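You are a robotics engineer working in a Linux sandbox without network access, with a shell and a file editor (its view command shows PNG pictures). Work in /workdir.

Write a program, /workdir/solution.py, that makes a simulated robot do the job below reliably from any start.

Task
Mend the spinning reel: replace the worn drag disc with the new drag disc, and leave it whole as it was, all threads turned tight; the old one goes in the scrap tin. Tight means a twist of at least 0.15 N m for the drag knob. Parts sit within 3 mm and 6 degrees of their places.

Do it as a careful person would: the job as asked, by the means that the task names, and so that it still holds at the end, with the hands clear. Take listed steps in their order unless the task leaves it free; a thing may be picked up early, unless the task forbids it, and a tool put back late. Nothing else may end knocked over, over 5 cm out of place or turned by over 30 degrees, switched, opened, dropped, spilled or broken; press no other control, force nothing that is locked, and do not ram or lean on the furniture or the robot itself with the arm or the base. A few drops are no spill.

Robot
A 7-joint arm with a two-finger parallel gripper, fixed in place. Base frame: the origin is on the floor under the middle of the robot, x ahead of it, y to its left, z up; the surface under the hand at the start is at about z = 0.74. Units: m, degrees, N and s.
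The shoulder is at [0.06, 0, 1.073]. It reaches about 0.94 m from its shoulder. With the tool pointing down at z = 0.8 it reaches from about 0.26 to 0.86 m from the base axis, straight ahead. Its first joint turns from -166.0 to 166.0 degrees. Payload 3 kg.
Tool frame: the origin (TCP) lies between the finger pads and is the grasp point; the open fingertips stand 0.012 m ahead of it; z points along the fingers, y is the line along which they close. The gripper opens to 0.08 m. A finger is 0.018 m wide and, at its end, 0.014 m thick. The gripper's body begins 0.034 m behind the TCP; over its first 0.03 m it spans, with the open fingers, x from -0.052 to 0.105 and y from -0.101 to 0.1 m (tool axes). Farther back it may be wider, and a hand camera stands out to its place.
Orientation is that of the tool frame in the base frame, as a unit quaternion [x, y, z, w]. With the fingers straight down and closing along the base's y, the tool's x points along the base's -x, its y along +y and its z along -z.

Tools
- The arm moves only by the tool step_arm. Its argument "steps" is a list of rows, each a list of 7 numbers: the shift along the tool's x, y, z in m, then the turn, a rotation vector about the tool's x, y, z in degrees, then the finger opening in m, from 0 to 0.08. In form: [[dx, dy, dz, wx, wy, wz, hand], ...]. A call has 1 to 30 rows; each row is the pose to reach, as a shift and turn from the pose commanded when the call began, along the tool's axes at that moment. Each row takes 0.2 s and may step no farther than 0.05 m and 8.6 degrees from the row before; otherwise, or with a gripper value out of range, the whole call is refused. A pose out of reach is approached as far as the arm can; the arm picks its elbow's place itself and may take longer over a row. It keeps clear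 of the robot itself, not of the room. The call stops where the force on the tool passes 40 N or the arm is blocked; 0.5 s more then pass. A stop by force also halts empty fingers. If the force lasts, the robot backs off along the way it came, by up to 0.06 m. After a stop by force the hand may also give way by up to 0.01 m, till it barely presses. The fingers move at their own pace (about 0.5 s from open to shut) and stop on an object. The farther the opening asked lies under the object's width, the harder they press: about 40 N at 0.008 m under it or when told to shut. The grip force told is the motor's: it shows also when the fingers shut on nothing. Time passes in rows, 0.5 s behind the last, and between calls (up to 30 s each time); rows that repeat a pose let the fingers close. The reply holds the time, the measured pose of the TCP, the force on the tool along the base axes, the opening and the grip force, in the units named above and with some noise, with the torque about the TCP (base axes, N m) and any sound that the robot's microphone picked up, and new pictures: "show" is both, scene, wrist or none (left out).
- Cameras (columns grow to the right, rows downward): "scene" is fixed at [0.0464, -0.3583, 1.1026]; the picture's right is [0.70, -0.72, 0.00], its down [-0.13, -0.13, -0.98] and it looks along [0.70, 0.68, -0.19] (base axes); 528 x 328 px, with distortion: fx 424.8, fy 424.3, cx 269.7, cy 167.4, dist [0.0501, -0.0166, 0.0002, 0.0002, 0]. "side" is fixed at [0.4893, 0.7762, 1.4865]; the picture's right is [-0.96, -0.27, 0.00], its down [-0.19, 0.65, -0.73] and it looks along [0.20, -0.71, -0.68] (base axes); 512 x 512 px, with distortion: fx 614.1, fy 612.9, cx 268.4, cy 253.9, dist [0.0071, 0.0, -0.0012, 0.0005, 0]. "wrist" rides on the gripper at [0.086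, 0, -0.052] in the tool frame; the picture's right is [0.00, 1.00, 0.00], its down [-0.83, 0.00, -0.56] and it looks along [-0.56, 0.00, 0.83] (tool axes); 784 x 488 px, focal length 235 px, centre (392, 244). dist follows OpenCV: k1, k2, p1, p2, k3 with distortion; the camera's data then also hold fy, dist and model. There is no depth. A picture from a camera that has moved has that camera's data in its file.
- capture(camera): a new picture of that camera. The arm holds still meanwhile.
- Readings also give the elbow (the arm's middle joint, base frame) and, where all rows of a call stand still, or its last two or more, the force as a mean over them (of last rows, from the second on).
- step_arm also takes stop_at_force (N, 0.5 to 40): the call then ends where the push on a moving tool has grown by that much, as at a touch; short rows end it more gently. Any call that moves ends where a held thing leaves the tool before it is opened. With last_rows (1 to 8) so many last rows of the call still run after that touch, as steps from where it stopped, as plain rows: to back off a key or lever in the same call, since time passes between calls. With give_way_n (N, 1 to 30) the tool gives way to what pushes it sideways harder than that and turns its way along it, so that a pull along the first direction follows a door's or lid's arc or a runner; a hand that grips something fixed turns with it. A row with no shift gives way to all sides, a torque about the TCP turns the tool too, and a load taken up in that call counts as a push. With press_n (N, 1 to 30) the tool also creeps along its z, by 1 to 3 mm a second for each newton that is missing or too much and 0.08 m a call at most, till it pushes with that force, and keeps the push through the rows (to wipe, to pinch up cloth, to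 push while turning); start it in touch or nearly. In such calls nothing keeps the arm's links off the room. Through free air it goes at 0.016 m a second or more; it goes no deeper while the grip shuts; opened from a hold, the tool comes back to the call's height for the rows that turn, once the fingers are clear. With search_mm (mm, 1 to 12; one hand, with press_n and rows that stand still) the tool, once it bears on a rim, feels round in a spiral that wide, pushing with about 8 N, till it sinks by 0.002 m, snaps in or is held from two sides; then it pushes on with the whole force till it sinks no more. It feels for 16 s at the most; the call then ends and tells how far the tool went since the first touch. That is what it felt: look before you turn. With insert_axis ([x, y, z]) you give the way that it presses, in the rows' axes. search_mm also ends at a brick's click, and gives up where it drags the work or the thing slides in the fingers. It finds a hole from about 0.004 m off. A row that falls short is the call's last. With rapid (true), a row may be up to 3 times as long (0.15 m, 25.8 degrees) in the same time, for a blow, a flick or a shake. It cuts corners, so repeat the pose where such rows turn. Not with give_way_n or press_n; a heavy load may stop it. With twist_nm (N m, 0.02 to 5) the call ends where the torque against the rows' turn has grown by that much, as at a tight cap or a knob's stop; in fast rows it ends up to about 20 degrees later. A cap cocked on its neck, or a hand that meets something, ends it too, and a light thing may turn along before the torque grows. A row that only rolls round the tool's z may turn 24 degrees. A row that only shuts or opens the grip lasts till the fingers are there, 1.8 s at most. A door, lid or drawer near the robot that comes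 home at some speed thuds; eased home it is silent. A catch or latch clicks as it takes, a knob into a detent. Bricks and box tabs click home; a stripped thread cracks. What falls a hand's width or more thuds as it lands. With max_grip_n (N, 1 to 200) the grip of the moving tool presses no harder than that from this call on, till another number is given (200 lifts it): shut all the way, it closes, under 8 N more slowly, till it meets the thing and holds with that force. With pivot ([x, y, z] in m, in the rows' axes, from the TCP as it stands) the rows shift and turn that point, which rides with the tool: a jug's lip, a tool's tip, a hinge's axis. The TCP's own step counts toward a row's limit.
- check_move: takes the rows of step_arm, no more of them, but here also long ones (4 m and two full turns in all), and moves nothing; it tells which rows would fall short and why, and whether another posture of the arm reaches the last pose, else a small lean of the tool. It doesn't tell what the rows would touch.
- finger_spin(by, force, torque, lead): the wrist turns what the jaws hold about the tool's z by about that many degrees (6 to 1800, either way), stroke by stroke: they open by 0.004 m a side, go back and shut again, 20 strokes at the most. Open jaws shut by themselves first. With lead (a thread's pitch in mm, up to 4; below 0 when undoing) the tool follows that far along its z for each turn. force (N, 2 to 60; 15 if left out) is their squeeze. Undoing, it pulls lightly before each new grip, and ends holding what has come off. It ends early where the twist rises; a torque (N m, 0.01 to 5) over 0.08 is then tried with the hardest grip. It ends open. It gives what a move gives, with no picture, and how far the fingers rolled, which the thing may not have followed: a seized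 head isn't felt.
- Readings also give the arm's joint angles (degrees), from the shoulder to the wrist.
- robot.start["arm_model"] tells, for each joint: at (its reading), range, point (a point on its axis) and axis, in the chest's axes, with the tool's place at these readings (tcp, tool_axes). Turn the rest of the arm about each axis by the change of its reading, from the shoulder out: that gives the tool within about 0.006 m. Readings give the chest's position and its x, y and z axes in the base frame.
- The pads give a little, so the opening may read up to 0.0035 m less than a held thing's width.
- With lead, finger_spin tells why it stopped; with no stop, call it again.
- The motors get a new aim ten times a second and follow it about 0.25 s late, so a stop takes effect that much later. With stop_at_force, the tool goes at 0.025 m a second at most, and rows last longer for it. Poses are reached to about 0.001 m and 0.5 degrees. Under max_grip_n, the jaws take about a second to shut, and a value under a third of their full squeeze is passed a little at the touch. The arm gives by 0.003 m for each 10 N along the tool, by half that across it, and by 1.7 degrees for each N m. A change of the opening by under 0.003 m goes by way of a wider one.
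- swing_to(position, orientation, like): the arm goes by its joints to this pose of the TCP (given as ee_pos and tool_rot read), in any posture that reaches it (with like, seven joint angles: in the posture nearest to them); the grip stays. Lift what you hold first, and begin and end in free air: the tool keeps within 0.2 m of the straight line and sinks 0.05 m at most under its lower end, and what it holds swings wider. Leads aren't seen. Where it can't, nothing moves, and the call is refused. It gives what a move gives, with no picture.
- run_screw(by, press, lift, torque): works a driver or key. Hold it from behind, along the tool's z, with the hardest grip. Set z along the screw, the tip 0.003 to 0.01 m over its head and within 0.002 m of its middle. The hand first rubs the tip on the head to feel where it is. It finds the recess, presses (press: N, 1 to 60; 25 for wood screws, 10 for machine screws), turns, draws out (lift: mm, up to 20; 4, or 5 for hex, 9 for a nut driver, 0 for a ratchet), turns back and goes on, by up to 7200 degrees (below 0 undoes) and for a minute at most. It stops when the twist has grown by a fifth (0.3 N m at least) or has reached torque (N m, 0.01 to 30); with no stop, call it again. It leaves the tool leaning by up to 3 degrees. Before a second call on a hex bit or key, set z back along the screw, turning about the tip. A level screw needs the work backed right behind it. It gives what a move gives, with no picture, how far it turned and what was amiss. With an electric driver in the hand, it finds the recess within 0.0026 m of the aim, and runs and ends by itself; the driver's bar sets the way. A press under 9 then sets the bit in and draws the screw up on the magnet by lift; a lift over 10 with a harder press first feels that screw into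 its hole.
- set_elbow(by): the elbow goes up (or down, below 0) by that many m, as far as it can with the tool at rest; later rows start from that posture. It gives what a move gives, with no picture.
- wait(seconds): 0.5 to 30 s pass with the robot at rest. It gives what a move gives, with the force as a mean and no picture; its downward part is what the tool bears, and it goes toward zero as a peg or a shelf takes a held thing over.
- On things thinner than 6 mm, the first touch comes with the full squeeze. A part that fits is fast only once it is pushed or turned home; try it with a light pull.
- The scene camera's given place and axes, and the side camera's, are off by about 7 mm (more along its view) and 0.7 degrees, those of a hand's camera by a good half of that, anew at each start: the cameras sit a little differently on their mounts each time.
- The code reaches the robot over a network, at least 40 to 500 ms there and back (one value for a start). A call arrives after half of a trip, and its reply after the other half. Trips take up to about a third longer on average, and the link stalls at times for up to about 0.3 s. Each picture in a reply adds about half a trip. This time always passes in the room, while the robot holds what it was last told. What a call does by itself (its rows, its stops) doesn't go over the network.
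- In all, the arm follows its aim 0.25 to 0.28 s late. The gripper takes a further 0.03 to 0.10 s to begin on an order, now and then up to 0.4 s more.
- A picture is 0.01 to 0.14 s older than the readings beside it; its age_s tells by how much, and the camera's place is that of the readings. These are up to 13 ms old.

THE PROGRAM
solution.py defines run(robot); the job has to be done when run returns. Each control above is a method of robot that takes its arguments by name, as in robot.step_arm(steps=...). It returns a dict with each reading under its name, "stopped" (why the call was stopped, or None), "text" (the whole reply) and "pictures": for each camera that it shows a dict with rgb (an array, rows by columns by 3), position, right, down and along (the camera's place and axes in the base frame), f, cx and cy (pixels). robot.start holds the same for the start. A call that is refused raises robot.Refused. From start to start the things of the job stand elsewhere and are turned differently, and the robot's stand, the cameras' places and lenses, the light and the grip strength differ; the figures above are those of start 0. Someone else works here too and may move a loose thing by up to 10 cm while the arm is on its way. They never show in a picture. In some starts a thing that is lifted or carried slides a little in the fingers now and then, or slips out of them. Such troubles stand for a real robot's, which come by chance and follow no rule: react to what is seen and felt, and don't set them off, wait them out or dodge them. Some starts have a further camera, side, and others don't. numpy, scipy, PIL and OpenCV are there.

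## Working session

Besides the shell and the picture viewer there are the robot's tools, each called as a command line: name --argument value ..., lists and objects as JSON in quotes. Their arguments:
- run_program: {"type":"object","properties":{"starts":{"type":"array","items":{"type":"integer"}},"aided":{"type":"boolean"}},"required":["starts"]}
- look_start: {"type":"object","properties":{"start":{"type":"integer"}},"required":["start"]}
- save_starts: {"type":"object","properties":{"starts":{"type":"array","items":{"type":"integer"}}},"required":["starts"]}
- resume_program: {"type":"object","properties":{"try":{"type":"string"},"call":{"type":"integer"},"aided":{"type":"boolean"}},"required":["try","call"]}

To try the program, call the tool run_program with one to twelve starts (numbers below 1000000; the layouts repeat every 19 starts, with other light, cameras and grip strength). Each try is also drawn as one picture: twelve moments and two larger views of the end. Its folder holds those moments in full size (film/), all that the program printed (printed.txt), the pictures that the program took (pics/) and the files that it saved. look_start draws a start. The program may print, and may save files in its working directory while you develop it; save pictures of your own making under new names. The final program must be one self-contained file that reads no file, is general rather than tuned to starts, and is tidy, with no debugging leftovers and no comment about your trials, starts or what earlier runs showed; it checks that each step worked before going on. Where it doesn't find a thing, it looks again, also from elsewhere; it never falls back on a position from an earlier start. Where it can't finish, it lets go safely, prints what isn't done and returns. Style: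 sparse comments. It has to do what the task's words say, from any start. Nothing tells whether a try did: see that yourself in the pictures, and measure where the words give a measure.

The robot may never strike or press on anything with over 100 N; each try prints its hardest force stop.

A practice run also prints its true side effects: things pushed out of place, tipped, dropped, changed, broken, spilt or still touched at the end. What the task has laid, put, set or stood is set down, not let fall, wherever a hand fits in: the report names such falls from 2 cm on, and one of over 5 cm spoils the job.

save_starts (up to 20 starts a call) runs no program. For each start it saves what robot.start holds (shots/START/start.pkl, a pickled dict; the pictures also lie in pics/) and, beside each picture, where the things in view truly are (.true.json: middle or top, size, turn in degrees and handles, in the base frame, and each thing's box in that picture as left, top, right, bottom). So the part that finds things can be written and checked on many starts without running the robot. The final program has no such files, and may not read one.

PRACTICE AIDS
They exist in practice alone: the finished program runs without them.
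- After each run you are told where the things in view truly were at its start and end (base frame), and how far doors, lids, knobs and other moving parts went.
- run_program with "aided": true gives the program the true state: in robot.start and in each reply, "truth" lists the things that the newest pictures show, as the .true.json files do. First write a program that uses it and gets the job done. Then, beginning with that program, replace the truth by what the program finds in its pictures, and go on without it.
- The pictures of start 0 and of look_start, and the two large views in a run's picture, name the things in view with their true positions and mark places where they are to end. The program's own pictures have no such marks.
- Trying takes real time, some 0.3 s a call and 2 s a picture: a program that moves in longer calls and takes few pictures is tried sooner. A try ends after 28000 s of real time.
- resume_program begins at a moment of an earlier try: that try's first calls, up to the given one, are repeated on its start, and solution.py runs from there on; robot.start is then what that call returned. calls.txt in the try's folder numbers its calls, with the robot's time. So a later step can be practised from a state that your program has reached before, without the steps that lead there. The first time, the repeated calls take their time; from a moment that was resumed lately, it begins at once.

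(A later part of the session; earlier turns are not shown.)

```bash
cd /workdir/dev; cat build.sh; wc -l *.py; cat shift.py; cat p5_room.py
```

```text
cd /workdir/dev; cat p1_base.py p2_hand.py p3_vision.py p4_find.py p5_room.py p6_job.py p7_mend.py "$@" > ../solution.py; python3 -m py_compile ../solution.py; wc -l ../solution.py
    39 c1.py
    87 dbg.py
    11 dbg2.py
    61 drop.py
    23 e1.py
    20 e10.py
    98 e11.py
    32 e2.py
    19 e3.py
    33 e4.py
    28 e5.py
    12 e6.py
    11 e7.py
    22 e8.py
    19 e9.py
     4 ed.py
    44 lib0.py
    11 mkcases.py
    14 mont.py
    40 off.py
    81 p1_base.py
   145 p2_hand.py
   271 p3_vision.py
   127 p4_find.py
   239 p5_room.py
   313 p6_job.py
   270 p7_mend.py
    36 shift.py
    12 t1.py
    12 t10.py
    38 t2.py
    16 t3.py
     7 t4.py
    38 t5.py
     7 t6.py
    13 t7.py
     7 t8.py
    22 t9.py
    13 tiles.py
     8 u1.py
    10 u2.py
    11 u3.py
    16 u4.py
    13 u5.py
    22 u6.py
    15 u7.py
    38 v1.py
    18 v2.py
    14 v3.py
    21 v4.py
    18 v5.py
    17 v6.py
    21 x1.py
    22 x2.py
  2559 total

# ---- moved-things practice: wrong beliefs ----
import random
_done = set()
def _vec(w, side=False):
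    d = random.choice([random.uniform(0.006, 0.025), random.uniform(0.025, 0.1)]); a = random.uniform(0, 6.283)
    if side: a = random.uniform(1.57, 4.71)
    return w.room.mat.R @ np.array([d * np.cos(a), d * np.sin(a), 0])
def _reel(w, key):
    if key in _done or random.random() < 0.35: _done.add(key); return
    _done.add(key); room = w.room; d = _vec(w, True)
    for p in room.parts:
        if p.pose and room.on_shaft(p.pose): p.pose = p.pose.shifted(d)
    room.spool = room.spool.shifted(d); room.home = room.home + d; _say('** REEL', key, d * 1000)
def _before(cls, name, f):
    g = getattr(cls, name)
    def h(self, *a, **k):
        f(self, *a); return g(self, *a, **k)
    setattr(cls, name, h)
_before(Mender, 'look_round', lambda w: random.seed(int(abs(w.robot.start['ee_pos'][0] * 1e4 + w.robot.start['ee_pos'][1] * 1e7)) + 1))
_before(Mender, 'unscrew', lambda w: _reel(w, 'unscrew'))
_before(Mender, 'scrap_worn_disc', lambda w: _reel(w, 'worn'))
_before(Mender, 'aim_at_shaft', lambda w, R: _reel(w, 'aim' + w.load.name))
_pick = Worker.pick
def _p(w, part):
    _pick(w, part)
    if part is w.worn and 'tin' not in _done:
        _done.add('tin'); d = _vec(w, True); w.room.tin = w.room.tin.shifted(d); _say('** TIN', d * 1000)
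Worker.pick = _p
_loc = Worker.locate
def _l(w, part):
    _loc(w, part)
    if _ST.get('fn') == 'pick' and part is not w.worn and part.name not in _done:
        _done.add(part.name); d = _vec(w, True); part.pose = w.rested(part, part.pose.shifted(d))
        part.pose.p[2] = max(part.pose.p[2], w.room.floor_z(part.pose.p) + part.model.height / 2); _say('** PART', part.name, d * 1000)
Worker.locate = _l
@dataclass
class Block:
    """A box, grown sideways by radius."""
    pose: Pose
    half: np.ndarray
    radius: float

    def distance(self, points):
        q = np.abs(self.pose.local(points)) - self.half
        side = np.linalg.norm(np.maximum(q[..., :2], 0), axis=-1) + np.minimum(q[..., :2].max(-1), 0) - self.radius
        return np.hypot(np.maximum(side, 0), np.maximum(q[..., 2], 0)) + np.minimum(np.maximum(side, q[..., 2]), 0)

    def outline(self, view):
        corners = box(*np.c_[-self.half, self.half])
        return hull(view.project(self.pose(np.vstack([c + ring(self.radius, 0, 12) for c in corners]))))[1]


def block(frame, x, y, z, radius=0.0):
    low, high = np.array([x, y, z], float).T
    return Block(Pose(frame((low + high) / 2), frame.R), (high - low) / 2, radius)


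def nearest(blocks, points):
    return min(float(b.distance(points).min()) for b in blocks)


def skin(x, y, z, spacing):
    points = box(*[np.linspace(a, b, int(np.ceil((b - a) / spacing)) + 1) for a, b in (x, y, z)])
    return points[((points == points.min(0)) | (points == points.max(0))).any(1)]


def gripper_body():
    """The palm, which tapers towards its ends, the camera and the flange."""
    palm = skin((-1, 1), (-8, 8), (-3, 2), 0.5) * [1, 0.101 / 8, 0.012] + [0, 0, -0.064]
    palm[:, 0] *= np.interp(np.abs(palm[:, 1]), [0.028, 0.101], [0.052, 0.02])
    return np.vstack([palm, skin((-0.015, 0.015), (-0.09, 0.09), (-0.035, -0.034), 0.015),
                      skin((0.05, 0.105), (-0.025, 0.025), (-0.085, -0.034), 0.013),
                      *[ring(0.055, z, 16) for z in np.arange(-0.27, -0.1, 0.02)]])


GRIPPER_BODY = gripper_body()
WRIST = np.vstack([ring(0.056, z, 16) for z in np.arange(-0.05, 0.131, 0.02)])


def finger_points(opening):
    finger = np.vstack([skin((-0.009, 0.009), (0, 0.014), (-0.008, 0.012), 0.005),
                        box([-0.0105, 0, 0.0105], [0.02], [-0.016]), box([-0.0105, 0, 0.0105], [0.025], [-0.026])])
    finger[:, 1] += opening / 2
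    return np.vstack([finger, finger * [1, -1, 1]])


def gripper_points(opening):
    return np.vstack([finger_points(opening), GRIPPER_BODY])


@dataclass
class Part:
    """A loose part: tint is its colour against the mat's, seat its middle's height over the spool."""
    name: str
    model: object
    tint: tuple
    seat: float
    pose: Pose = None

    @property
    def points(self):
        return np.vstack(self.model.solids)

    @property
    def upright(self):
        return tilt_of(self.pose.R[:, 2]) < 7


@dataclass
class Grasp:
    """A tool pose and opening, the least and most gap of a good grip, and the tool's axes for setting the part down.

    A straight grasp holds the part upright and is fit for mounting it.
    """
    tool: Pose
    opening: float
    gaps: tuple
    release: np.ndarray
    straight: bool

    @property
    def hover(self):
        return Pose(self.tool.p - HOVER * self.tool.R[:, 2], self.tool.R)


class Room:
    """What stands round the reel, for keeping the hand clear of it."""

    def __init__(self, shoulder, mat, spool, parts):
        self.shoulder, self.mat, self.spool, self.parts = shoulder, mat, spool, parts
        self.home, self.tin = spool.p, None

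    @property
    def heading(self):
        return bearing(self.mat.R[:, 0])

    @property
    def travel_z(self):
        return self.spool.p[2] + 0.068

    def floors(self):
        blocks = [block(self.mat, (-2, 2), (-2, 2), (-0.1, -0.01)),
                  block(self.mat, *np.c_[-MAT_HALF, MAT_HALF], (-0.05, 0)),
                  block(self.spool, (-0.045, 0.095), (-0.055, 0.055), (-0.18, -0.128)),
                  block(self.spool, (-0.016, 0.016), (-0.016, 0.016), (-0.01, 0))]
        if self.tin:
            blocks.append(block(self.tin, (-TIN_HALF, TIN_HALF), (-TIN_HALF, TIN_HALF), (-0.04, 0.004)))
        return blocks

    def floor_z(self, points, margin=0.0):
        """The height of what lies under each point."""
        heights = [np.where((abs(b.pose.local(points)[..., :2]) < b.half[:2] + margin).all(-1), b.pose.p[2] + b.half[2], 0)
                   for b in self.floors()]
        return np.max(heights, 0)

    def reel(self):
        """Body and spool, rotor and bail, shaft, crank, rod and foot."""
        return [block(self.spool, (0, 0), (0, 0), (-0.115, -0.003), 0.024),
                block(self.spool, (0, 0), (0, 0), (-0.062, -0.018), 0.04),
                block(self.spool, (0, 0), (0, 0), (0, SHAFT_RISE), 0.003),
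                block(self.spool, (-0.044, 0.003), (0.012, 0.047), (-0.106, -0.088)),
                block(self.spool, (-0.049, -0.032), (0.045, 0.0725), (-0.11, -0.094)),
                block(self.spool, (0.07, 0.07), (0, 0), (-0.132, -0.018), 0.012),
                block(self.spool, (0, 0.07), (-0.008, 0.008), (-0.09, -0.04))]

    def leaflet(self):
        foot = Pose(self.mat(np.array([MAT_HALF[0], 0, -0.01])), self.mat.R @ turn([0, 1, 0], 35))
        return block(foot, (0.01, 0.1), (-0.26, 0.26), (0, 0.33))

    def obstacles(self, but=None):
        blocks = self.reel() + [self.leaflet(), block(self.mat, (-0.03, -0.03), (0.14, 0.14), (0, 0.007), 0.002)]
        for quarter in range(4 if self.tin else 0):
            wall = Pose(self.tin.p, self.tin.R @ turn(UP, 90 * quarter))
            blocks.append(block(wall, (TIN_HALF - 0.004, TIN_HALF + 0.001), (-TIN_HALF, TIN_HALF), (0, TIN_HEIGHT)))
        for part in self.parts:
            if part is not but and part.pose:
                half = part.model.height / 2
                blocks.append(block(part.pose, (0, 0), (0, 0), (-half, half), part.model.radius))
        return blocks

    def wrist(self, tool):
        """The middle of the wrist, with z along its bending axis."""
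        down = tool.R[:, 2]
        left = unit(np.cross(tool.p - self.shoulder, down))
        ahead = np.cross(down, left)
        return Pose(tool.p - 0.207 * down - 0.088 * ahead, np.c_[down, -ahead, left])

    def swept(self, tools, points):
        return np.vstack([tool(points) for tool in tools] + [self.wrist(tool)(WRIST) for tool in tools])

    def clearance(self, tools, points, but=None):
        return nearest(self.obstacles(but) + self.floors(), self.swept(tools, points))

    def reachable(self, tool):
        return (np.linalg.norm(self.wrist(tool).p - self.shoulder) < 0.708 and abs(wrist_angle(tool)) < 150
                and tool.R[:, 2] @ unit(tool.p * FLAT) < 0.55)

    def in_sight(self, eye, p):
        ray = np.linspace(p + 0.025 * unit(eye - p), eye, 40)
        return nearest(self.reel() + [self.leaflet()], ray) > 0.008

    def nooks(self):
        """Places where a fallen part is hard to see from above."""
        places = [self.spool(np.array([x, y, 0])) for x, y in ((-0.055, 0), (-0.04, 0.045), (-0.04, -0.045),
                                                               (0.01, 0.065), (0.01, -0.065))]
        return [self.over_floor(p) for p in places + [self.tin.p]]

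    def over_floor(self, p):
        return at_height(p, self.floor_z(p) + 0.011)

    def float_of(self, part, pose):
        """How far a part would hang over what lies under it."""
        if self.on_shaft(pose) and abs(pose.R[2, 2]) > 0.95:
            return min(pose.p[2] - self.spool.p[2] - part.seat, 0)
        points = pose(part.points)
        return float((points[:, 2] - self.floor_z(points, -0.003)).min())

    def on_shaft(self, pose):
        return apart(pose.p, self.spool.p) < 0.008 and pose.p[2] > self.spool.p[2]

    def in_tin(self, pose):
        q = self.tin.local(pose.p)
        return (np.abs(q[:2]) < TIN_HALF - 0.007).all() and q[2] < 0.022

    def in_the_way(self, pose):
        return pose.p[2] > self.mat.p[2] + 0.06 or apart(pose.p, self.tin.p) < 0.07

    def grasps(self, part):
        """Ways to hold a part, each with its cost. A leaning or rough one only serves to lay it elsewhere."""
        pose, axis = part.pose, part.pose.R[:, 2]
        level = abs(axis[2]) > 0.98
        middle = pose.p - 0.006 * axis * (part.model is KNOB) + (0.0075 if level else 0.003) * UP
        if part.model is KNOB and part.upright:
            for yaw, margin in product(bearing(pose.R[:, 0]) + np.array([0, 180]), (0.016, 0.007)):
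                R = pointing_down(yaw)
                yield -0.5 * margin, Grasp(Pose(pose.p + 0.011 * UP, R), RIDGE_WIDTH + margin, RIDGE_GAPS, R, True)
        first = bearing(pose.R[:, 1] if level else axis)
        for yaw, lean in product(first + np.arange(0, 360, 15), (0, 10, 18, 24, 30, -12, -24, -36, -48)):
            R = pointing_down(yaw, lean)
            width = np.ptp(part.points @ pose.R.T @ R[:, 1])
            firm = abs(axis @ R[:, 1]) < 0.1
            slant = np.degrees(np.arctan2(axis @ turn(UP, yaw)[:, 0], axis[2]))
            slant = wrap(slant, 180) if part.model is DISC else slant
            release = np.clip(lean + slant, *LEANS) if firm else lean
            left = abs(lean + slant - release)
            for margin, back in product((0.016, 0.007), (0, 0.007, 0.013)):
                straight = part.model is DISC and part.upright and not lean and not back
                cost = (0.02 * (not straight) + 0.1 * (not firm) + 3 * back - 0.5 * margin + 1e-4 * abs(lean)
                        + 5e-4 * left + 0.03 * (left > 51) + 1e-5 * abs(wrap(yaw - self.heading)))
                away = R[:, 0] * FLAT * np.sign(R[:, 0] @ ((pose.p - self.spool.p) * FLAT))
                gaps = (width - (0.004 if firm and not back else 0.02), width + (0.0006 if firm else 0.0025))
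                tool = Pose(middle + back * unit(away), R)
                yield cost, Grasp(tool, width + margin, gaps, pointing_down(yaw, release), straight)

    def grasp(self, part, missed):
        """The best way to take a part, or None; it shuns ways like those that missed."""
        obstacles = self.obstacles(but=part)
        best, best_cost = None, np.inf
        for cost, grasp in sorted(self.grasps(part), key=lambda option: option[0]):
            if cost > best_cost:
                break
            points = np.vstack([gripper_points(grasp.opening), finger_points(grasp.gaps[1])])
            placed = grasp.tool(points)
            rise = max((self.floor_z(placed, 0.003) + 0.0012 - placed[:, 2]).max(), 0)
            grasp.tool = grasp.tool.shifted(rise * UP)
            if rise > 0.006 or not self.reachable(grasp.tool):
                continue
            room = nearest(obstacles, self.swept([grasp.tool, grasp.hover], points))
            cost += 2 * rise + 5 * max(0.011 - room, 0) + 0.018 * sum(Path(tool, grasp.tool).angle < 35 for tool in missed)
            if room > 0.001 and cost < best_cost:
                best, best_cost = grasp, cost
        return best
```

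```bash
cd /workdir/dev; cat p6_job.py
```

```text
class Worker:
    """Looks, travels, picks up and sets down."""

    def __init__(self, robot):
        self.robot, self.hand = robot, Hand(robot)
        self.knob = Part("drag knob", KNOB, (0.5, -0.03, -0.85), 0.023)
        self.worn = Part("worn disc", DISC, (1.2, -0.11, -0.5), 0.006)
        self.new = Part("new disc", DISC, (0.37, 0.0, 0.9), 0.006)
        self.room = self.mount = self.mat_tint = None
        self.load = self.held = self.grasp = None

    def look(self):
        self.hand.wait(0.5)
        picture = self.robot.capture(camera="wrist")["pictures"]["wrist"]
        return View(picture, self.mount, self.hand.pose, self.hand.gap)

    def look_from(self, tool):
        self.travel(tool)
        return self.look()

    def hand_points(self):
        points = gripper_points(max(self.hand.gap, self.hand.opening))
        return np.vstack([points, self.held(self.load.points[::3])]) if self.hand.holding else points

    def route(self, goal):
        """Waypoints of the shortest way that keeps clear; at worst it leads over everything."""
        start, room, points = self.hand.aim, self.room, self.hand_points()
        needed = min(0.02, 0.9 * room.clearance([start], points), 0.9 * room.clearance([goal], points))

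        def over(share, R):
            p = start.p + share * (goal.p - start.p)
            return Pose(at_height(p, max(p[2], room.travel_z)), R)

        def backed(tool):
            return tool.shifted(tool.R[:, 2] * max(room.travel_z - tool.p[2], 0) / tool.R[2, 2])

        descending = start.p[2] > goal.p[2]
        ways = [[]] + [[over(s, goal.R) if descending else over(1 - s, start.R)] for s in (0.3, 0.6, 1)]
        ways += [[over(0, start.R), over(1, goal.R)], [over(0, start.R), backed(goal)], [backed(start), over(1, goal.R)]]
        for way in ways[3 if self.hand.holding and goal.p[2] > start.p[2] + 0.06 else 0:]:
            stops = [start, *way, goal]
            paths = [Path(a, b) for a, b in zip(stops, stops[1:])]
            if all(room.clearance(path.samples(), points) >= needed for path in paths):
                return stops[1:]
        return [backed(start), backed(goal), goal]

    def travel(self, goal):
        for stop in self.route(goal) if self.room else [goal]:
            path = Path(self.hand.aim, stop)
            if (path.length > 0.001 or path.angle > 0.5) and self.hand.move(stop):
                raise Blocked

    def find_mat(self):
        start = self.robot.start
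        views = (View(start["pictures"][name]) for name in ("wrist", "scene", "side") if name in start["pictures"])
        sweep = (self.look_from(Pose(turn(UP, a) @ [0.45, 0, 1.15], pointing_down(a))) for a in (0, 45, -45, 90, -90))
        for view in chain(views, sweep):
            mat = find_mat(view)
            if mat:
                yield mat

    def survey(self):
        """Finds the mat and the reel and learns how the hand camera sits."""
        start = self.robot.start
        given = tool_of(start).relative(camera_of(start["pictures"]["wrist"]))
        self.mount = given
        for rough in self.find_mat():
            heading, ahead = bearing(rough.R[:, 0]), rough.R[:, 0]
            self.mount = Pose(given.p, given.R)
            views = [self.look_from(Pose(rough.p - 0.075 * ahead + 0.3 * UP, pointing_down(heading)))]
            mat = find_mat(views[0])
            spool = mat and find_spool(views[0], mat)
            if not spool:
                continue
            for back, up, yaw, lean in ((0.02, 0.06, 0, 25), (0, 0.07, 80, 0), (0, 0.07, -80, 0), (0, 0.07, 0, 0)):
                views.append(self.look_from(Pose(spool.p - back * ahead + up * UP, pointing_down(heading + yaw, lean))))
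            mat, spool, share = calibrate(views, mat, spool)
            if share > 0.6:
                shoulder = np.add(start["chest position"], start["arm_model"]["point"][1])
                self.room = Room(shoulder, mat, Pose(spool.p, mat.R), [self.knob, self.worn, self.new])
                self.mat_tint = tint_within(views[0], mat, box(*np.c_[-MAT_HALF, MAT_HALF], [0]))
                self.room.tin = find_tin(views[0], mat)
                return views
        raise Failed("the reel was not found")

    def overviews(self):
        """Pictures of the whole place, from one side after the other."""
        for ahead, left, yaw in ((-0.08, 0, 0), (-0.06, 0.12, -50), (-0.06, -0.12, 50), (-0.25, 0, 0),
                                 (0, 0.1, -100), (0, -0.1, 100), (-0.18, 0.25, 0), (-0.18, -0.25, 0)):
            tool = Pose(self.room.mat(np.array([ahead, left, 0.28])), pointing_down(self.room.heading + yaw))
            if self.room.reachable(tool):
                yield self.look_from(tool)

    def locate_spool(self, view):
        spool, share = fit(SPOOL, [view], self.room.spool, (0.002, 0.002, 1e-5, 1e-5, 1e-5, 1e-5))
        if share < 0.5:
            views = self.overviews()
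            guesses = (find_spool(view, self.room.mat) for view in views)
            spool = next((guess for guess in guesses if guess), None)
            if not spool:
                raise Failed("the reel was lost from sight")
            views = [self.look_from(Pose(spool.p + 0.07 * UP, pointing_down(self.room.heading + a))) for a in (50, 0)]
            spool, _ = fit(SPOOL, views, spool, (0.004, 0.004, 1e-5, 1e-5, 1e-5, 1e-5), (8, 5, 3, 2))
            if apart(spool.p, self.room.home) > 0.008:
                self.room.home = spool.p
        for part in self.room.parts:
            if part.pose and self.room.on_shaft(part.pose):
                part.pose = part.pose.shifted(spool.p - self.room.spool.p)
        self.room.spool = spool
        return share >= 0.5

    def locate_tin(self):
        for view in self.overviews():
            tin = find_tin(view, self.room.mat)
            if tin:
                self.room.tin = tin
                return
        raise Failed("the scrap tin was not found")

    def tin_is_there(self, view):
        last, tin = self.room.tin, find_tin(view, self.room.mat)
        if tin:
            self.room.tin = tin
        else:
            self.locate_tin()
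        return bool(tin) and apart(tin.p, last.p) < 0.015

    def likeness(self, part, tint):
        off = (tint - self.mat_tint - part.tint) / [0.3, 0.1, 0.75]
        return np.exp(-0.5 * (off ** 2).sum(-1))

    def viewpoints(self, p):
        """Two tool poses that see a place well, from different sides."""
        room, points, options = self.room, self.hand_points(), []
        for yaw in room.heading + np.arange(-90, 181, 30):
            for height in (p[2] + 0.08, p[2] + 0.13, room.travel_z):
                tool = Pose(at_height(p, height) - 0.02 * turn(UP, yaw)[:, 0], pointing_down(yaw))
                if not room.reachable(tool):
                    tool = Pose(tool.p - 0.07 * unit(p * FLAT), tool.R)
                if room.reachable(tool) and room.clearance([tool], points) > 0.02:
                    if room.in_sight(tool(self.mount.p), p):
                        options.append((height + 1e-4 * abs(wrap(yaw - room.heading)), yaw, tool))
                    break
        pairs = [(a[0] + b[0] + 5e-4 * abs(abs(a[1] - b[1]) - 60), a[2], b[2]) for a, b in combinations(options, 2)]
        return min(pairs, key=lambda pair: pair[0])[1:] if pairs else []

    def recognise(self, part, views, p):
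        """The part's pose if it lies near p, from pictures taken from different sides."""
        room, model, best, found = self.room, part.model, 0.42, None
        guesses = [pose for _, pose in search(model, views, p, model.rests, [0.024, 0.024, 0.015])]
        for pose in [pose for pose in guesses if room.float_of(part, pose) > -0.007][:7]:
            pose = search(model, views, pose.p, [pose.R], [0.004] * 3)[0][1]
            pose, share = fit(model, views, pose, [0.002] * 3 + [0.15] * 3)
            tint = np.mean([tint_within(view, pose, part.points, 0.5) for view in views], 0)
            score = share + 0.08 * np.log(self.likeness(part, tint) + 1e-6) - 0.15 * (abs(room.float_of(part, pose)) > 0.004)
            if score > best:
                best, found = score, self.rested(part, pose)
        return found

    def rested(self, part, pose):
        """Stands a nearly upright part exactly on what lies under it."""
        R = pose.R @ np.diag([1, -1, -1]) if part.model is DISC and pose.R[2, 2] < 0 else pose.R
        z = self.room.floor_z(pose.p) + part.model.height / 2
        if self.room.on_shaft(pose):
            z = self.room.spool.p[2] + part.seat
        if tilt_of(R[:, 2]) < 7 and abs(pose.p[2] - z) < 0.002:
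            return Pose(at_height(pose.p, z), turn(UP, bearing(R[:, 0])))
        return Pose(pose.p, R)

    def leads(self, part, least):
        """Places where the part may be: spots that score over least, the top of the spool and the nooks."""
        room = self.room
        tried = [other.pose.p for other in room.parts if other.pose]
        for index, view in enumerate(self.overviews()):
            if index == 0:
                room.tin = find_tin(view, room.mat) or room.tin
                self.locate_spool(view)
            hidden = [b.outline(view) for b in room.reel() + [room.leaflet()]]
            spots = find_spots(view, lambda tint: self.likeness(part, tint), room.mat.p + 0.003 * UP, hidden)
            fresh = [p for score, p in spots if score > least and all(apart(p, q) > 0.015 for q in tried)][:2]
            tried += fresh
            yield from map(room.over_floor, fresh)
            if index == 0:
                yield room.spool.p + (part.seat + 0.006) * UP
            if index == 1:
                yield from room.nooks()

    def locate(self, part):
        last, part.pose = [part.pose.p] if part.pose else [], None
        for p in chain(last, self.leads(part, 0.5), self.leads(part, 0.2)):
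            views = [self.look_from(tool) for tool in self.viewpoints(p)]
            part.pose = self.recognise(part, views, p) if views else None
            if part.pose:
                return
        raise Failed(f"the {part.name} was not found")

    def still_there(self, part):
        """Looks again from close by and corrects the part's place."""
        view = self.look()
        pose = search(part.model, [view], part.pose.p, [part.pose.R], [0.004, 0.004, 0])[0][1]
        lean = 1e-5 if part.upright else 0.05
        pose, share = fit(part.model, [view], pose, (0.002, 0.002, 0.0002, lean, lean, 0.1))
        if share > 0.33:
            part.pose = pose
        return share > 0.33

    def take(self, part, grasp, trusting):
        """Goes to a located part and shuts the fingers on it; tells whether that worked.

        A trusting hand goes on where it cannot see the part from close by.
        """
        hand, planned = self.hand, part.pose
        hand.opening = grasp.opening
        self.travel(grasp.hover)
        for tolerance in (0, 0.0007, 0.002):
            if not self.still_there(part) and not trusting:
                break
            twist = wrap(bearing(part.pose.R[:, 0]) - bearing(planned.R[:, 0]), 180) * (grasp.gaps == RIDGE_GAPS)
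            goal = Pose(grasp.tool.p + (part.pose.p - planned.p) * FLAT, turn(UP, twist) @ grasp.tool.R)
            if apart(goal.p, hand.pose.p) < tolerance:
                self.load, self.held = part, hand.pose.relative(part.pose)
                self.held.p[1] = 0
                if hand.grip(*grasp.gaps):
                    part.pose = None
                    return True
                hand.open(grasp.opening)
                break
            if hand.move(goal, 0.002, stop_at_force=4):
                break
        hand.move(grasp.hover, 0.01)
        return False

    def measure_held(self, view):
        """Updates where the load sits in the fingers; it slides mostly along them."""
        tool, model = view.tool, self.load.model
        pose = tool @ self.held
        slides = [fit(model, [view], pose.shifted(d * tool.R[:, 2]), (0.0004, 0.0003, 0.002, 0.01, 0.02, 0.02),
                      (3, 2, 2), tool.R) for d in (0, 0.003, 0.006, 0.009)]
        pose, share = max(slides, key=lambda f: f[1])
        if share > 0.3:
            self.held = tool.relative(pose)
        return share > 0.3

    def pick(self, part):
        """Ends with the part upright in a hand that points straight down."""
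        hand, missed = self.hand, []
        for _ in range(14):
            if hand.holding:
                if self.grasp.straight:
                    return
                self.set_down(self.grasp.release)
            self.locate(part)
            missed = [tool for tool in missed if apart(tool.p, part.pose.p) < 0.02]
            grasp = self.grasp = self.room.grasp(part, missed)
            if not grasp:
                raise Failed(f"the {part.name} lies where the fingers cannot take it")
            on_shaft = self.room.on_shaft(part.pose)
            if not self.take(part, grasp, trusting=bool(missed)):
                missed.append(grasp.tool)
                continue
            if on_shaft:
                hand.rise(0.027, 0.002, stop_at_force=5)
            else:
                hand.move(hand.aim.shifted(grasp.hover.p - grasp.tool.p), 0.01)
        raise Failed(f"the {part.name} could not be picked up")

    def resting_pose(self, p, R):
        """The tool pose at which the load, with its middle over p, touches what lies there."""
        tool = Pose(p - R @ self.held.p, R)
        return tool.shifted((self.room.floor_z(p) - (tool @ self.held)(self.load.points)[:, 2].min()) * UP)

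    def lower_and_release(self, rest, opening, slack):
        """Feels the load down from over its place and lets go; tells whether it got within slack of it."""
        hand = self.hand
        body = rest(gripper_points(opening))
        deepest = max((self.room.floor_z(body) + 0.001 - body[:, 2]).max(), -0.003)
        hand.move(rest.shifted((slack + 0.003) * UP), 0.004, stop_at_force=4)
        hand.move(rest.shifted(deepest * UP), 0.001, stop_at_force=2.5)
        arrived = hand.pose.p[2] < rest.p[2] + max(deepest, 0) + slack
        if arrived:
            self.load.pose = hand.pose @ self.held
            hand.open(opening)
        hand.move(hand.aim.shifted(-HOVER * hand.aim.R[:, 2]), 0.01)
        return arrived

    def set_down(self, R):
        """Sets the load on a free place of the table in front of the mat.

        A tilted load is laid crosswise, so that the hand can lean either way when it takes it again.
        """
        room, options = self.room, []
        opening = self.hand.gap + 0.018
        points = gripper_points(opening + 0.02)
        others = [other.pose.p for other in room.parts if other.pose] + ([room.tin.p] if room.tin else [])
        for ahead, left, spin in product((-0.18, -0.22), np.arange(-0.2, 0.21, 0.05), range(0, 360, 45)):
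            p = room.mat(np.array([ahead, left, 0]))
            rest = self.resting_pose(p, turn(UP, spin) @ R)
            if room.reachable(rest) and all(apart(p, q) > 0.09 for q in others):
                path, axis = Path(self.hand.aim, rest), (rest @ self.held).R[:, 2] * FLAT
                awkward = (abs(unit(axis) @ unit(p * FLAT)) + (ahead > -0.2)) * (np.linalg.norm(axis) > 0.5)
                options.append((path.length + 5e-4 * path.angle + 0.3 * awkward, rest))
        tried = []
        for _, rest in sorted(options, key=lambda option: option[0]):
            over = rest.shifted(0.025 * UP)
            if any(apart(rest.p, q) < 0.06 for q in tried) or nearest(room.obstacles(), room.swept([rest], points)) < 0.02:
                continue
            self.travel(over)
            if self.lower_and_release(rest, opening, 0.012):
                return
            tried.append(rest.p)
        raise Failed(f"there is no free place for the {self.load.name}")
```

```bash
cd /workdir/dev; cat p7_mend.py
```

```text
class Mender(Worker):
    """The steps of the job; each tells whether it worked and can be run again."""

    def __init__(self, robot):
        super().__init__(robot)
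        self.ridge_yaw = 0.0
        self.thread_length = 0.0
        self.thread_left = 0.0
        self.upset = False

    def seat_of(self, part):
        return self.room.spool.p + part.seat * UP

    def over_reel(self, yaw=0.0):
        return Pose(at_height(self.room.spool.p, self.room.travel_z), pointing_down(self.room.heading + yaw))

    def views_of_reel(self):
        self.locate_spool(self.look_from(self.over_reel()))
        return [self.look_from(self.over_reel(yaw)) for yaw in (60, -10)]

    def see_mounted(self, part, views):
        """Finds a part on the shaft; tells whether it is there."""
        turns = attitudes([0], 10, 180) if part is self.knob else [np.eye(3)]
        pose = search(part.model, views, self.seat_of(part) + 0.003 * UP, turns, [0.001, 0.001, 0.006])[0][1]
        pose, share = fit(part.model, views, pose, (0.001, 0.001, 0.002, 1e-5, 1e-5, 0.1))
        if share > 0.4:
            part.pose = pose
        return share > 0.4

    def seated(self, part):
        return (self.see_mounted(part, self.views_of_reel())
                and np.linalg.norm(part.pose.p - self.seat_of(part)) < 0.0025)

    def look_round(self):
        views = self.survey()
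        if not self.see_mounted(self.knob, views[1:]):
            return False
        self.ridge_yaw = bearing(self.knob.pose.R[:, 0])
        self.worn.pose = Pose(self.seat_of(self.worn), np.eye(3))
        if not self.room.tin:
            self.locate_tin()
        self.locate(self.new)
        return True

    def grip_ridge(self, least):
        """Grips the mounted knob, with the wrist's angle within half a turn above least.

        The grip leans towards the reel's own place, so that the strokes do not walk the reel away.
        """
        hand, room = self.hand, self.room

        def grasp():
            knob, lean = self.knob.pose, np.clip((room.home - room.spool.p) / 2, -0.001, 0.001)
            tool = Pose(at_height(room.spool.p + lean, knob.p[2] + 0.0115), pointing_down(bearing(knob.R[:, 0])))
            return tool if least <= wrist_angle(tool) < least + 180 else Pose(tool.p, turn(UP, 180) @ tool.R)

        hand.opening = 0.046
        if np.linalg.norm(grasp().p - hand.aim.p) < 0.008:
            back = wrist_angle(grasp()) - wrist_angle(hand.aim)
            if abs(back) > 10:
                hand.roll(back, 23)
            in_place = self.locate_spool(self.look())
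        else:
            view = self.look_from(grasp().shifted(0.03 * UP))
            in_place = self.locate_spool(view) and self.see_mounted(self.knob, [view])
        if not in_place or hand.move(grasp(), 0.003, stop_at_force=4):
            raise Blocked
        hand.settle(grasp())
        self.load, self.held = self.knob, hand.pose.relative(self.knob.pose)
        if not hand.grip(*RIDGE_GAPS):
            raise Blocked

    def turn_knob(self, degrees, rate, **options):
        """Returns how far the held knob went and why it stopped."""
        hand, before = self.hand, wrist_angle(self.hand.pose)
        stopped = hand.roll(degrees, rate, PITCH, **options)
        turned = wrist_angle(hand.pose) - before
        self.knob.pose = Pose(self.knob.pose.p + PITCH * turned / 360 * UP, turn(UP, yaw_of(hand.pose.R)))
        return abs(turned), stopped

    def knob_is_fast(self):
        """A light pull; a knob that comes along is left raised."""
        hand, start, height = self.hand, self.hand.aim, self.hand.pose.p[2]
        for step in (0.0013, 0.0008, 0.0008, 0.0008, 0.0008, 0.0008, 0.0008):
            if hand.pull(step) > 1.8:
                hand.move(start, 0.001, free=False)
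                return True
            if hand.pose.p[2] > height + 0.0035:
                break
        self.knob.pose = None
        return False

    def take_knob_off(self):
        hand = self.hand
        if not hand.holding:
            if not self.knob.pose:
                self.locate(self.knob)
            if not self.room.on_shaft(self.knob.pose):
                if self.room.in_the_way(self.knob.pose):
                    self.pick(self.knob)
                    self.set_down(hand.aim.R)
                return True
            self.unscrew()
            hand.rise(0.014, 0.003, stop_at_force=5)
        self.set_down(pointing_down(yaw_of(hand.aim.R)))
        return True

    def unscrew(self):
        hand = self.hand
        for _ in range(40):
            self.grip_ridge(-140)
            angle = wrist_angle(hand.aim)
            turned, _ = self.turn_knob(180 if angle < -70 else 90 - angle, 18 if self.thread_length else 6.5)
            if not self.knob_is_fast():
                return
            self.thread_length += turned
            hand.open(0.046)
        raise Failed("the drag knob does not come off")

    def scrap_worn_disc(self):
        room, worn = self.room, self.worn
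        try:
            self.pick(worn)
        except Failed:
            if worn.pose and room.in_tin(worn.pose):
                return True
            raise
        points, options = gripper_points(0.036), []
        for spin, lean in product(range(0, 360, 45), (0, 15, 28)):
            rest = self.resting_pose(room.tin.p, pointing_down(bearing(room.tin.R[:, 0]) + spin, lean))
            space = nearest(room.reel() + [room.leaflet()], room.swept([rest], points))
            if room.reachable(rest) and space > 0.004:
                cost = 1e-3 * lean - 1e-4 * (spin % 90) + 1e-5 * Path(self.hand.aim, rest).angle - min(space, 0.025)
                options.append((cost, rest))
        if not options:
            raise Failed("the hand does not fit into the scrap tin")
        rest = min(options, key=lambda option: option[0])[1]
        view = self.look_from(rest.shifted(HOVER * UP))
        if not self.tin_is_there(view):
            return False
        self.measure_held(view)
        return (self.lower_and_release(self.resting_pose(room.tin.p, rest.R), 0.036, 0.008)
                and self.still_there(worn) and self.tin_is_there(self.look()) and room.in_tin(worn.pose))

    def aim_at_shaft(self, R):
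        """Holds the load over the shaft and returns the tool pose that would seat it, or None."""
        room, part = self.room, self.load
        for _ in range(3):
            clear = SHAFT_RISE + 0.011 + part.model.height / 2
            view = self.look_from(Pose(room.spool.p + clear * UP - R @ self.held.p, R))
            if self.locate_spool(view) and self.measure_held(view):
                mouth = self.held(np.array([0, 0, -part.model.height / 2]))
                return Pose(self.seat_of(part) - part.model.height / 2 * UP - R @ mouth, R)
        self.set_down(R)
        return None

    def fit_new_disc(self):
        hand, new = self.hand, self.new
        self.pick(new)
        seat = self.aim_at_shaft(pointing_down(self.room.heading))
        if not seat:
            return False
        hand.move(seat.shifted((SHAFT_RISE + 0.003) * UP), 0.001, stop_at_force=3)
        hand.move(seat.shifted(-0.002 * UP), 0.001, stop_at_force=3)
        if hand.pose.p[2] > seat.p[2] + 0.012:
            hand.stay(5, press_n=6, search_mm=4)
        for _ in range(2):
            height = hand.pose.p[2] - seat.p[2]
            if 0.001 < height < 0.016:
                hand.rise(-height - 0.002, 0.001, stop_at_force=5)
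        if hand.pose.p[2] > seat.p[2] + 0.01:
            hand.rise(0.02, 0.002)
            return False
        new.pose = Pose(self.seat_of(new), np.eye(3))
        hand.open(0.044)
        hand.rise(0.03, 0.01)
        return self.seated(new)

    def start_knob(self):
        """Sets the knob on the shaft and turns it until its thread holds."""
        hand, knob = self.hand, self.knob
        self.pick(knob)
        tool = self.over_reel(self.ridge_yaw + 21 - self.room.heading)
        angle = wrist_angle(tool)
        R = turn(UP, np.clip(angle % 180, 40, 140) - angle) @ tool.R
        for offset in np.vstack([np.zeros((2, 3)), ring(0.0013, 0, 6), ring(0.0024, 0, 8)]):
            seat = self.aim_at_shaft(R)
            if not seat:
                return False
            hand.move(seat.shifted(offset + 0.011 * UP), 0.001, stop_at_force=2.5)
            hand.move(seat.shifted(offset + 0.002 * UP), 0.0005, stop_at_force=2.5)
            knob.pose = hand.pose @ self.held
            turned, _ = self.turn_knob(-179, 9, press_n=4)
            knob.pose = Pose(at_height(self.room.spool.p, (hand.pose @ self.held).p[2]), knob.pose.R)
            if self.knob_is_fast():
                self.thread_left = self.thread_length - turned
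                hand.open(0.046)
                return True
            hand.rise(0.008, 0.003)
        return False

    def tighten_knob(self):
        hand, stops = self.hand, 0
        for _ in range(40):
            quick = self.thread_left > 80
            self.grip_ridge(-40 if quick else -60)
            angle = wrist_angle(hand.aim)
            if quick:
                stroke = min(180 if angle > 70 else angle + 90, self.thread_left - 40)
                turned, stopped = self.turn_knob(-stroke, 18, twist_nm=0.4)
            else:
                turned, stopped = self.turn_knob(-70, 2.4, twist_nm=0.2 if stops else TIGHT)
            self.thread_left = 0 if stopped else self.thread_left - turned
            hand.open(0.046)
            if stops and stopped and turned < 12:
                hand.rise(0.03, 0.01)
                return self.seated(self.knob)
            stops = bool(stopped) and not quick
        raise Failed("the drag knob does not get tight")

    def recover(self):
        hand = self.hand
        hand.wait(2)
        if not hand.holding or self.load.pose:
            hand.open(max(hand.gap + 0.008, 0.036))
        hand.move(hand.aim.shifted(-0.03 * hand.aim.R[:, 2]), 0.01, stop_at_force=6)
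        self.upset = False

    def persist(self, step, tries=8):
        for _ in range(tries):
            try:
                if self.upset:
                    self.recover()
                if step():
                    return
            except Slipped:
                self.upset, self.load.pose = True, None
            except Blocked:
                self.upset = True
        raise Failed("it did not work in several tries")

    def withdraw(self):
        room = self.room
        if self.hand.holding:
            self.set_down(pointing_down(yaw_of(self.hand.aim.R)))
        if room:
            self.travel(Pose(room.mat(np.array([-0.2, 0, 0.33])), pointing_down(room.heading)))
        return True


def run(robot):
    mender = Mender(robot)
    steps = [("find the reel and its parts", mender.look_round),
             ("take the drag knob off", mender.take_knob_off),
             ("put the worn disc in the scrap tin", mender.scrap_worn_disc),
             ("fit the new disc", mender.fit_new_disc),
             ("put the drag knob back", mender.start_knob),
             ("turn the drag knob tight", mender.tighten_knob)]
    for index, (_, step) in enumerate(steps):
        try:
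            mender.persist(step)
        except (Failed, robot.Refused) as reason:
            print(f"Stopped: {reason}. Not done: {'; '.join(name for name, _ in steps[index:])}.")
            break
    else:
        print("The new disc is fitted, the drag knob is tight and the worn disc lies in the scrap tin.")
    try:
        mender.persist(mender.withdraw, tries=3)
    except (Failed, robot.Refused) as reason:
        print(f"The hand could not withdraw: {reason}.")
```

```bash
cd /workdir/dev; cat p1_base.py p2_hand.py dbg.py
```

```text
"""Replace the worn drag disc of a spinning reel."""
from dataclasses import dataclass
from itertools import chain, combinations, product

import cv2
import numpy as np
from numpy.lib.stride_tricks import sliding_window_view
from scipy.ndimage import map_coordinates
from scipy.optimize import least_squares
from scipy.spatial.transform import Rotation

UP = np.array([0.0, 0.0, 1.0])
FLAT = np.array([1.0, 1.0, 0.0])
MAT_Z = 0.75
MAT_HALF = np.array([0.11, 0.22])
SPOOL_RISE = 0.14
SHAFT_RISE = 0.021
TIGHT = 0.28
TIN_HALF, TIN_HEIGHT = 0.0425, 0.018
PAD = 80
HOVER = 0.035
RIDGE_WIDTH = 0.011
RIDGE_GAPS = (0.007, 0.0135)
PITCH = 0.0008
LEANS = (-48, 30)


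class Failed(Exception):
    """A step could not be finished."""


class Slipped(Exception):
    """The held part left the fingers."""


class Blocked(Exception):
    """The hand met something that it did not expect."""


def unit(v):
    return np.asarray(v, float) / max(np.linalg.norm(v), 1e-12)


def wrap(angle, period=360.0):
    return (angle + period / 2) % period - period / 2


def bearing(v):
    return float(np.degrees(np.arctan2(v[1], v[0])))


def turn(axis, degrees):
    return Rotation.from_rotvec(unit(axis) * np.radians(degrees)).as_matrix()


def tilt_of(v):
    return float(np.degrees(np.arccos(np.clip(v[2], -1, 1))))


def at_height(p, z):
    return np.array([p[0], p[1], z])


def apart(a, b):
    return float(np.hypot(a[0] - b[0], a[1] - b[1]))


def pointing_down(yaw, lean=0.0):
    """Tool axes with the camera looking along yaw; a positive lean lowers the camera."""
    return turn(UP, yaw) @ turn([0, 1, 0], 180 - lean)


def yaw_of(R):
    return bearing(R[:, 1]) - 90


def wrist_angle(tool):
    """How far the last joint is from the middle of its range."""
    return wrap(yaw_of(tool.R) - bearing(tool.p) - 45)


@dataclass
class Pose:
    p: np.ndarray
    R: np.ndarray

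    def __call__(self, points):
        return points @ self.R.T + self.p

    def __matmul__(self, other):
        return Pose(self(other.p), self.R @ other.R)

    def local(self, points):
        return (points - self.p) @ self.R

    def relative(self, other):
        return Pose(self.local(other.p), self.R.T @ other.R)

    def shifted(self, shift):
        return Pose(self.p + shift, self.R)

    def nudged(self, d, frame):
        return Pose(self.p + frame @ d[:3], Rotation.from_rotvec(frame @ d[3:6]).as_matrix() @ self.R)


class Path:
    """The straight way between two tool poses, turning so that the last joint stays in its range."""

    def __init__(self, start, end):
        self.start, self.end = start, end
        self.spin = wrist_angle(end) - wrist_angle(start) + wrap(bearing(end.p) - bearing(start.p))
        self.rest = Rotation.from_matrix((turn(UP, self.spin) @ start.R).T @ end.R).as_rotvec()
        self.length = np.linalg.norm(end.p - start.p)
        self.angle = np.hypot(self.spin, np.degrees(np.linalg.norm(self.rest)))

    def at(self, share):
        R = turn(UP, self.spin * share) @ self.start.R @ Rotation.from_rotvec(self.rest * share).as_matrix()
        return Pose(self.start.p + share * (self.end.p - self.start.p), R)

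    def samples(self):
        count = int(max(self.length / 0.012, self.angle / 6)) + 1
        return [self.at(s) for s in np.linspace(0, 1, count + 1)[1:]]


def tool_of(reply):
    return Pose(np.array(reply["ee_pos"], float), Rotation.from_quat(reply["tool_rot"]).as_matrix())


def row_to(pose):
    return np.r_[pose.p, Rotation.from_matrix(pose.R).as_rotvec(degrees=True)]


class Hand:
    """Moves the tool by absolute poses and keeps track of the pose last commanded."""

    def __init__(self, robot):
        self.robot = robot
        self.opening = 0.08
        self.holding = False
        self.read(robot.start)
        self.aim = self.pose

    def read(self, reply):
        self.pose = tool_of(reply)
        self.gap = reply["finger_gap"]
        self.force = np.array(reply.get("mean force", reply["force"]), float)
        self.torque = np.array(reply["wrist_torque"], float)

    def run_rows(self, rows, free=False, **options):
        """Returns why the call stopped, or None. free says that nothing holds the hand off its aim."""
        reply = self.robot.step_arm(steps=[[*np.round(row, 6).tolist(), self.opening] for row in rows], **options)
        self.read(reply)
        stopped, asked = reply["stopped"], rows[-1]
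        got = row_to(self.aim.relative(self.pose))
        if stopped and asked.any():
            got[5] = asked[5] / 2 + wrap(got[5] - asked[5] / 2)
            weighted = asked * [1e6, 1e6, 1e6, 1, 1, 1]
            asked = asked * (got @ weighted) / (asked @ weighted)
        if "press_n" in options:
            asked = np.r_[got[:2] if "search_mm" in options else asked[:2], got[2], asked[3:]]
        self.aim = self.aim.nudged(np.r_[asked[:3], np.radians(asked[3:])], self.aim.R)
        if np.linalg.norm(self.pose.p - self.aim.p) > 0.006 or (stopped and "row's line" not in stopped):
            self.aim = self.pose
        elif free and not stopped:
            self.aim = Path(self.aim, self.pose).at(0.35)
        self.check_hold(stopped)
        return stopped

    def check_hold(self, stopped=None):
        if self.holding and (self.gap < 0.004 or "left the tool" in (stopped or "")):
            self.holding = False
            raise Slipped

    def wait(self, seconds):
        self.read(self.robot.wait(seconds=seconds))
        self.check_hold()

    def move(self, goal, step=0.04, free=True, **options):
        """A straight move; a fast one eases in and out."""
        path = Path(self.aim, goal)
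        count = int(np.ceil(max(path.length / step, path.angle / 7.5, 1)))
        if count > (22 if step > 0.003 else 29):
            stopped = self.move(path.at(0.5), step, free, **options)
            if not stopped and np.linalg.norm(self.pose.p - path.at(0.5).p) > 0.01:
                return "out of reach"
            return stopped or self.move(goal, step, free, **options)
        shares = np.cumsum(np.convolve(np.ones(count), np.hanning(6)[1:-1] if step > 0.003 else [1]))
        rows = [row_to(self.aim.relative(path.at(s / shares[-1]))) for s in shares]
        return self.run_rows(rows + rows[-1:], free, **options)

    def settle(self, goal):
        """Works off what is left of a move's error; the fingers centre the hand along y as they shut."""
        for _ in range(4):
            if (np.abs(goal.local(self.pose.p)[:2]) < [0.0005, 0.001]).all():
                return
            self.move(goal.shifted(0.0015 * UP), 0.001)
            self.move(goal, 0.0005)

    def rise(self, height, step=0.04, **options):
        return self.move(self.aim.shifted(height * UP), step, **options)

    def roll(self, degrees, rate, pitch=0.0, **options):
        """Turns anticlockwise, seen from above, and follows a right-hand thread."""
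        angles = np.linspace(0, degrees, int(np.ceil(abs(degrees) / rate)) + 1)[1:]
        return self.run_rows([np.array([0, 0, -pitch * a / 360, 0, 0, -a]) for a in angles], **options)

    def stay(self, rows=3, **options):
        return self.run_rows([np.zeros(6)] * rows, **options)

    def pull(self, height):
        """Raises the aim a little and returns the force that holds the hand down."""
        self.run_rows([np.array([0, 0, -height, 0, 0, 0])] * 4)
        return -self.force[2]

    def open(self, opening):
        self.opening, self.holding = opening, False
        self.stay()

    def grip(self, least, most):
        """Shuts the fingers; tells whether they hold something of the expected width."""
        self.opening = 0.0
        self.stay(4)
        self.holding = max(least, 0.005) < self.gap < most
        return self.holding




# ---- development only ----
import pickle, traceback, time as _time
np.set_printoptions(precision=1, suppress=True, linewidth=200)
_LOG = []; _ST = {}
_OUT = open('steps.txt', 'w')
def _say(*a): print('%5.0f' % _ST.get('t', 0), *a, file=_OUT, flush=True)
_read = Hand.read
def _r(self, reply):
    _read(self, reply); _ST['t'] = reply['time']; _ST['reply'] = reply
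    if reply.get('stopped') and _ST.get('verbose', 1): _say('      stop:', reply['stopped'][11:50], 'z %.4f' % self.pose.p[2], self.force, '%.2f' % self.torque[2])
Hand.read = _r
_look0 = Worker.look
def _look(self):
    cap = self.robot.capture
    class R:
        def capture(_, **k): _ST['cap'] = cap(**k); return _ST['cap']
    robot, self.robot = self.robot, R()
    try: v = _look0(self)
    finally: self.robot = robot
    d = _ST['cap']
    _ST['truth'] = {x['name']: x for x in d.get('truth') or []}
    pic = dict(d['pictures']['wrist'])
    _LOG.append(dict(tag=_ST.get('fn', ''), pic=pic, p=self.hand.pose.p, R=self.hand.pose.R, gap=self.hand.gap, truth=d.get('truth'), t=_ST.get('t'), mount=dict(vars(self.mount))))
    return v
Worker.look = _look
_NAMES = {'drag knob': 'drag knob', 'worn disc': 'worn drag disc', 'new disc': 'new drag disc'}
def _desc(part, pose):
    t = _ST.get('truth', {}).get(_NAMES[part.name]); out = part.name[:4]
    if pose is not None: out += ' %s tilt %.0f' % (_ST['w'].room.spool.local(pose.p) * 1000, tilt_of(pose.R[:, 2]))
    if t: out += ' | true tilt %d ' % t['tilt'] + (str((pose.p - t['centre']) * 1000) if pose is not None else str(_ST['w'].room.spool.local(np.array(t['centre'])) * 1000))
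    return out
_fit = fit
def fit(*a, **k):
    r = _fit(*a, **k); _ST.setdefault('shares', []).append(round(r[1], 2)); return r
def _wrap(cls, name, tell):
    f = getattr(cls, name)
    def g(self, *a, **k):
        old = _ST.get('fn'); _ST['fn'] = name; _ST['shares'] = []; n = len(_LOG)
        if isinstance(self, Worker): _ST['w'] = self
        try: r = f(self, *a, **k)
        except (Slipped, Blocked) as e:
            if not hasattr(e, 'told'): e.told = 1; print(type(e).__name__, _ST['w'].load and _ST['w'].load.name, name, _ST['w'].room.spool.local(_ST['w'].hand.pose.p) * 1000); _say('!!', type(e).__name__, 'in', name, _ST['w'].room.spool.local(_ST['w'].hand.pose.p) * 1000)
            raise
        finally: _ST['fn'] = old
        s = tell(self, r, *a)
        if s is not None: _say(name, s, _ST['shares'][-5:] or '', '#%d' % (len(_LOG) - 1))
        return r
    setattr(cls, name, g)
_wrap(Worker, 'survey', lambda s, r: '%s h %.1f' % (s.room.spool.p * 1000, s.room.heading))
_wrap(Worker, 'recognise', lambda s, r, part, views, p: ('NO at %s ' % (s.room.spool.local(p) * 1000) if r is None else '') + _desc(part, r))
_wrap(Worker, 'still_there', lambda s, r, part: '%s %s' % (r, _desc(part, part.pose)))
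_wrap(Worker, 'take', lambda s, r, part, g: '%s yaw %.0f lean %.0f gap %.4f held %s' % (r, wrap(yaw_of(g.tool.R) - s.room.heading), -np.degrees(np.arcsin(g.tool.R[2, 0])) , s.hand.gap, s.held.p * 1000 if r else ''))
_wrap(Worker, 'measure_held', lambda s, r, v: '%s %s %s' % (r, s.held.p * 1000, _desc(s.load, v.tool @ s.held)))
_wrap(Worker, 'locate_spool', lambda s, r, v: None if r and _ST.get('fn') in ('take_knob_off', 'tighten_knob') else '%s %s %s' % (r, s.room.spool.p * 1000, _ST['truth'].get('reel spool', {}).get('centre')))
_wrap(Worker, 'locate_tin', lambda s, r: s.room.spool.local(s.room.tin.p) * 1000)
_wrap(Worker, 'lower_and_release', lambda s, r, rest, o, sl: '%s %s' % (r, _desc(s.load, s.load.pose)))
_wrap(Worker, 'tin_is_there', lambda s, r, v: '%s %s' % (r, s.room.spool.local(s.room.tin.p) * 1000))
_wrap(Worker, 'travel', lambda s, r, g: None)
_wrap(Worker, 'pick', lambda s, r, g: None)
_wrap(Mender, 'see_mounted', lambda s, r, part, v: '%s %s yaw %.0f' % (r, _desc(part, part.pose), wrap(bearing(part.pose.R[:, 0]) - s.ridge_yaw, 180) if part.pose else 0))
_tk = Mender.turn_knob
def _turn(self, degrees, rate, **o):
    c = self.room.spool.p; a = self.hand.pose.p; w0 = wrist_angle(self.hand.pose); f0 = self.hand.force
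    r = _tk(self, degrees, rate, **o)
    _say('  stroke w%.0f %.0f/%.0f' % (w0, r[0], degrees), 'spool', c[:2] * 1000, _ST['truth'].get('reel spool', {}).get('centre', [0])[:2], 'from', (a - c)[:2] * 1000, f0[:2], 'to', (self.hand.pose.p - c)[:2] * 1000, self.hand.force, 'STOP' if r[1] else '')
    return r
Mender.turn_knob = _turn
_wrap(Mender, 'knob_is_fast', lambda s, r: None if r and _ST.get('fn') == 'take_knob_off' else '%s length %.0f' % (r, s.thread_length))
for _n in ('take_knob_off', 'scrap_worn_disc', 'fit_new_disc', 'start_knob', 'tighten_knob'): _wrap(Mender, _n, lambda s, r: '== %s' % r)
_kf = Mender.knob_is_fast
def _k(self):
    _ST['verbose'] = self.thread_length < 200
    try: return _kf(self)
    finally: _ST['verbose'] = 1
Mender.knob_is_fast = _k
_run = run
def run(robot):
    t0 = _time.time()
    try: _run(robot)
    except Exception: open('trace.txt', 'w').write(traceback.format_exc()); print('CRASH', traceback.format_exc()[-200:])
    finally:
        w = _ST.get('w'); room = w and w.room
        for e in _LOG: e['pic']['rgb'] = cv2.imencode('.jpg', e['pic']['rgb'], [cv2.IMWRITE_JPEG_QUALITY, 97, cv2.IMWRITE_JPEG_SAMPLING_FACTOR, cv2.IMWRITE_JPEG_SAMPLING_FACTOR_444])[1]
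        pickle.dump(dict(log=_LOG, room=room and dict(mat=vars(room.mat), spool=vars(room.spool), tin=room.tin and vars(room.tin), tint=w.mat_tint)), open('log.pkl', 'wb'))
        print('real %.0f s cpu %.0f' % (_time.time() - t0, _time.process_time()))
```

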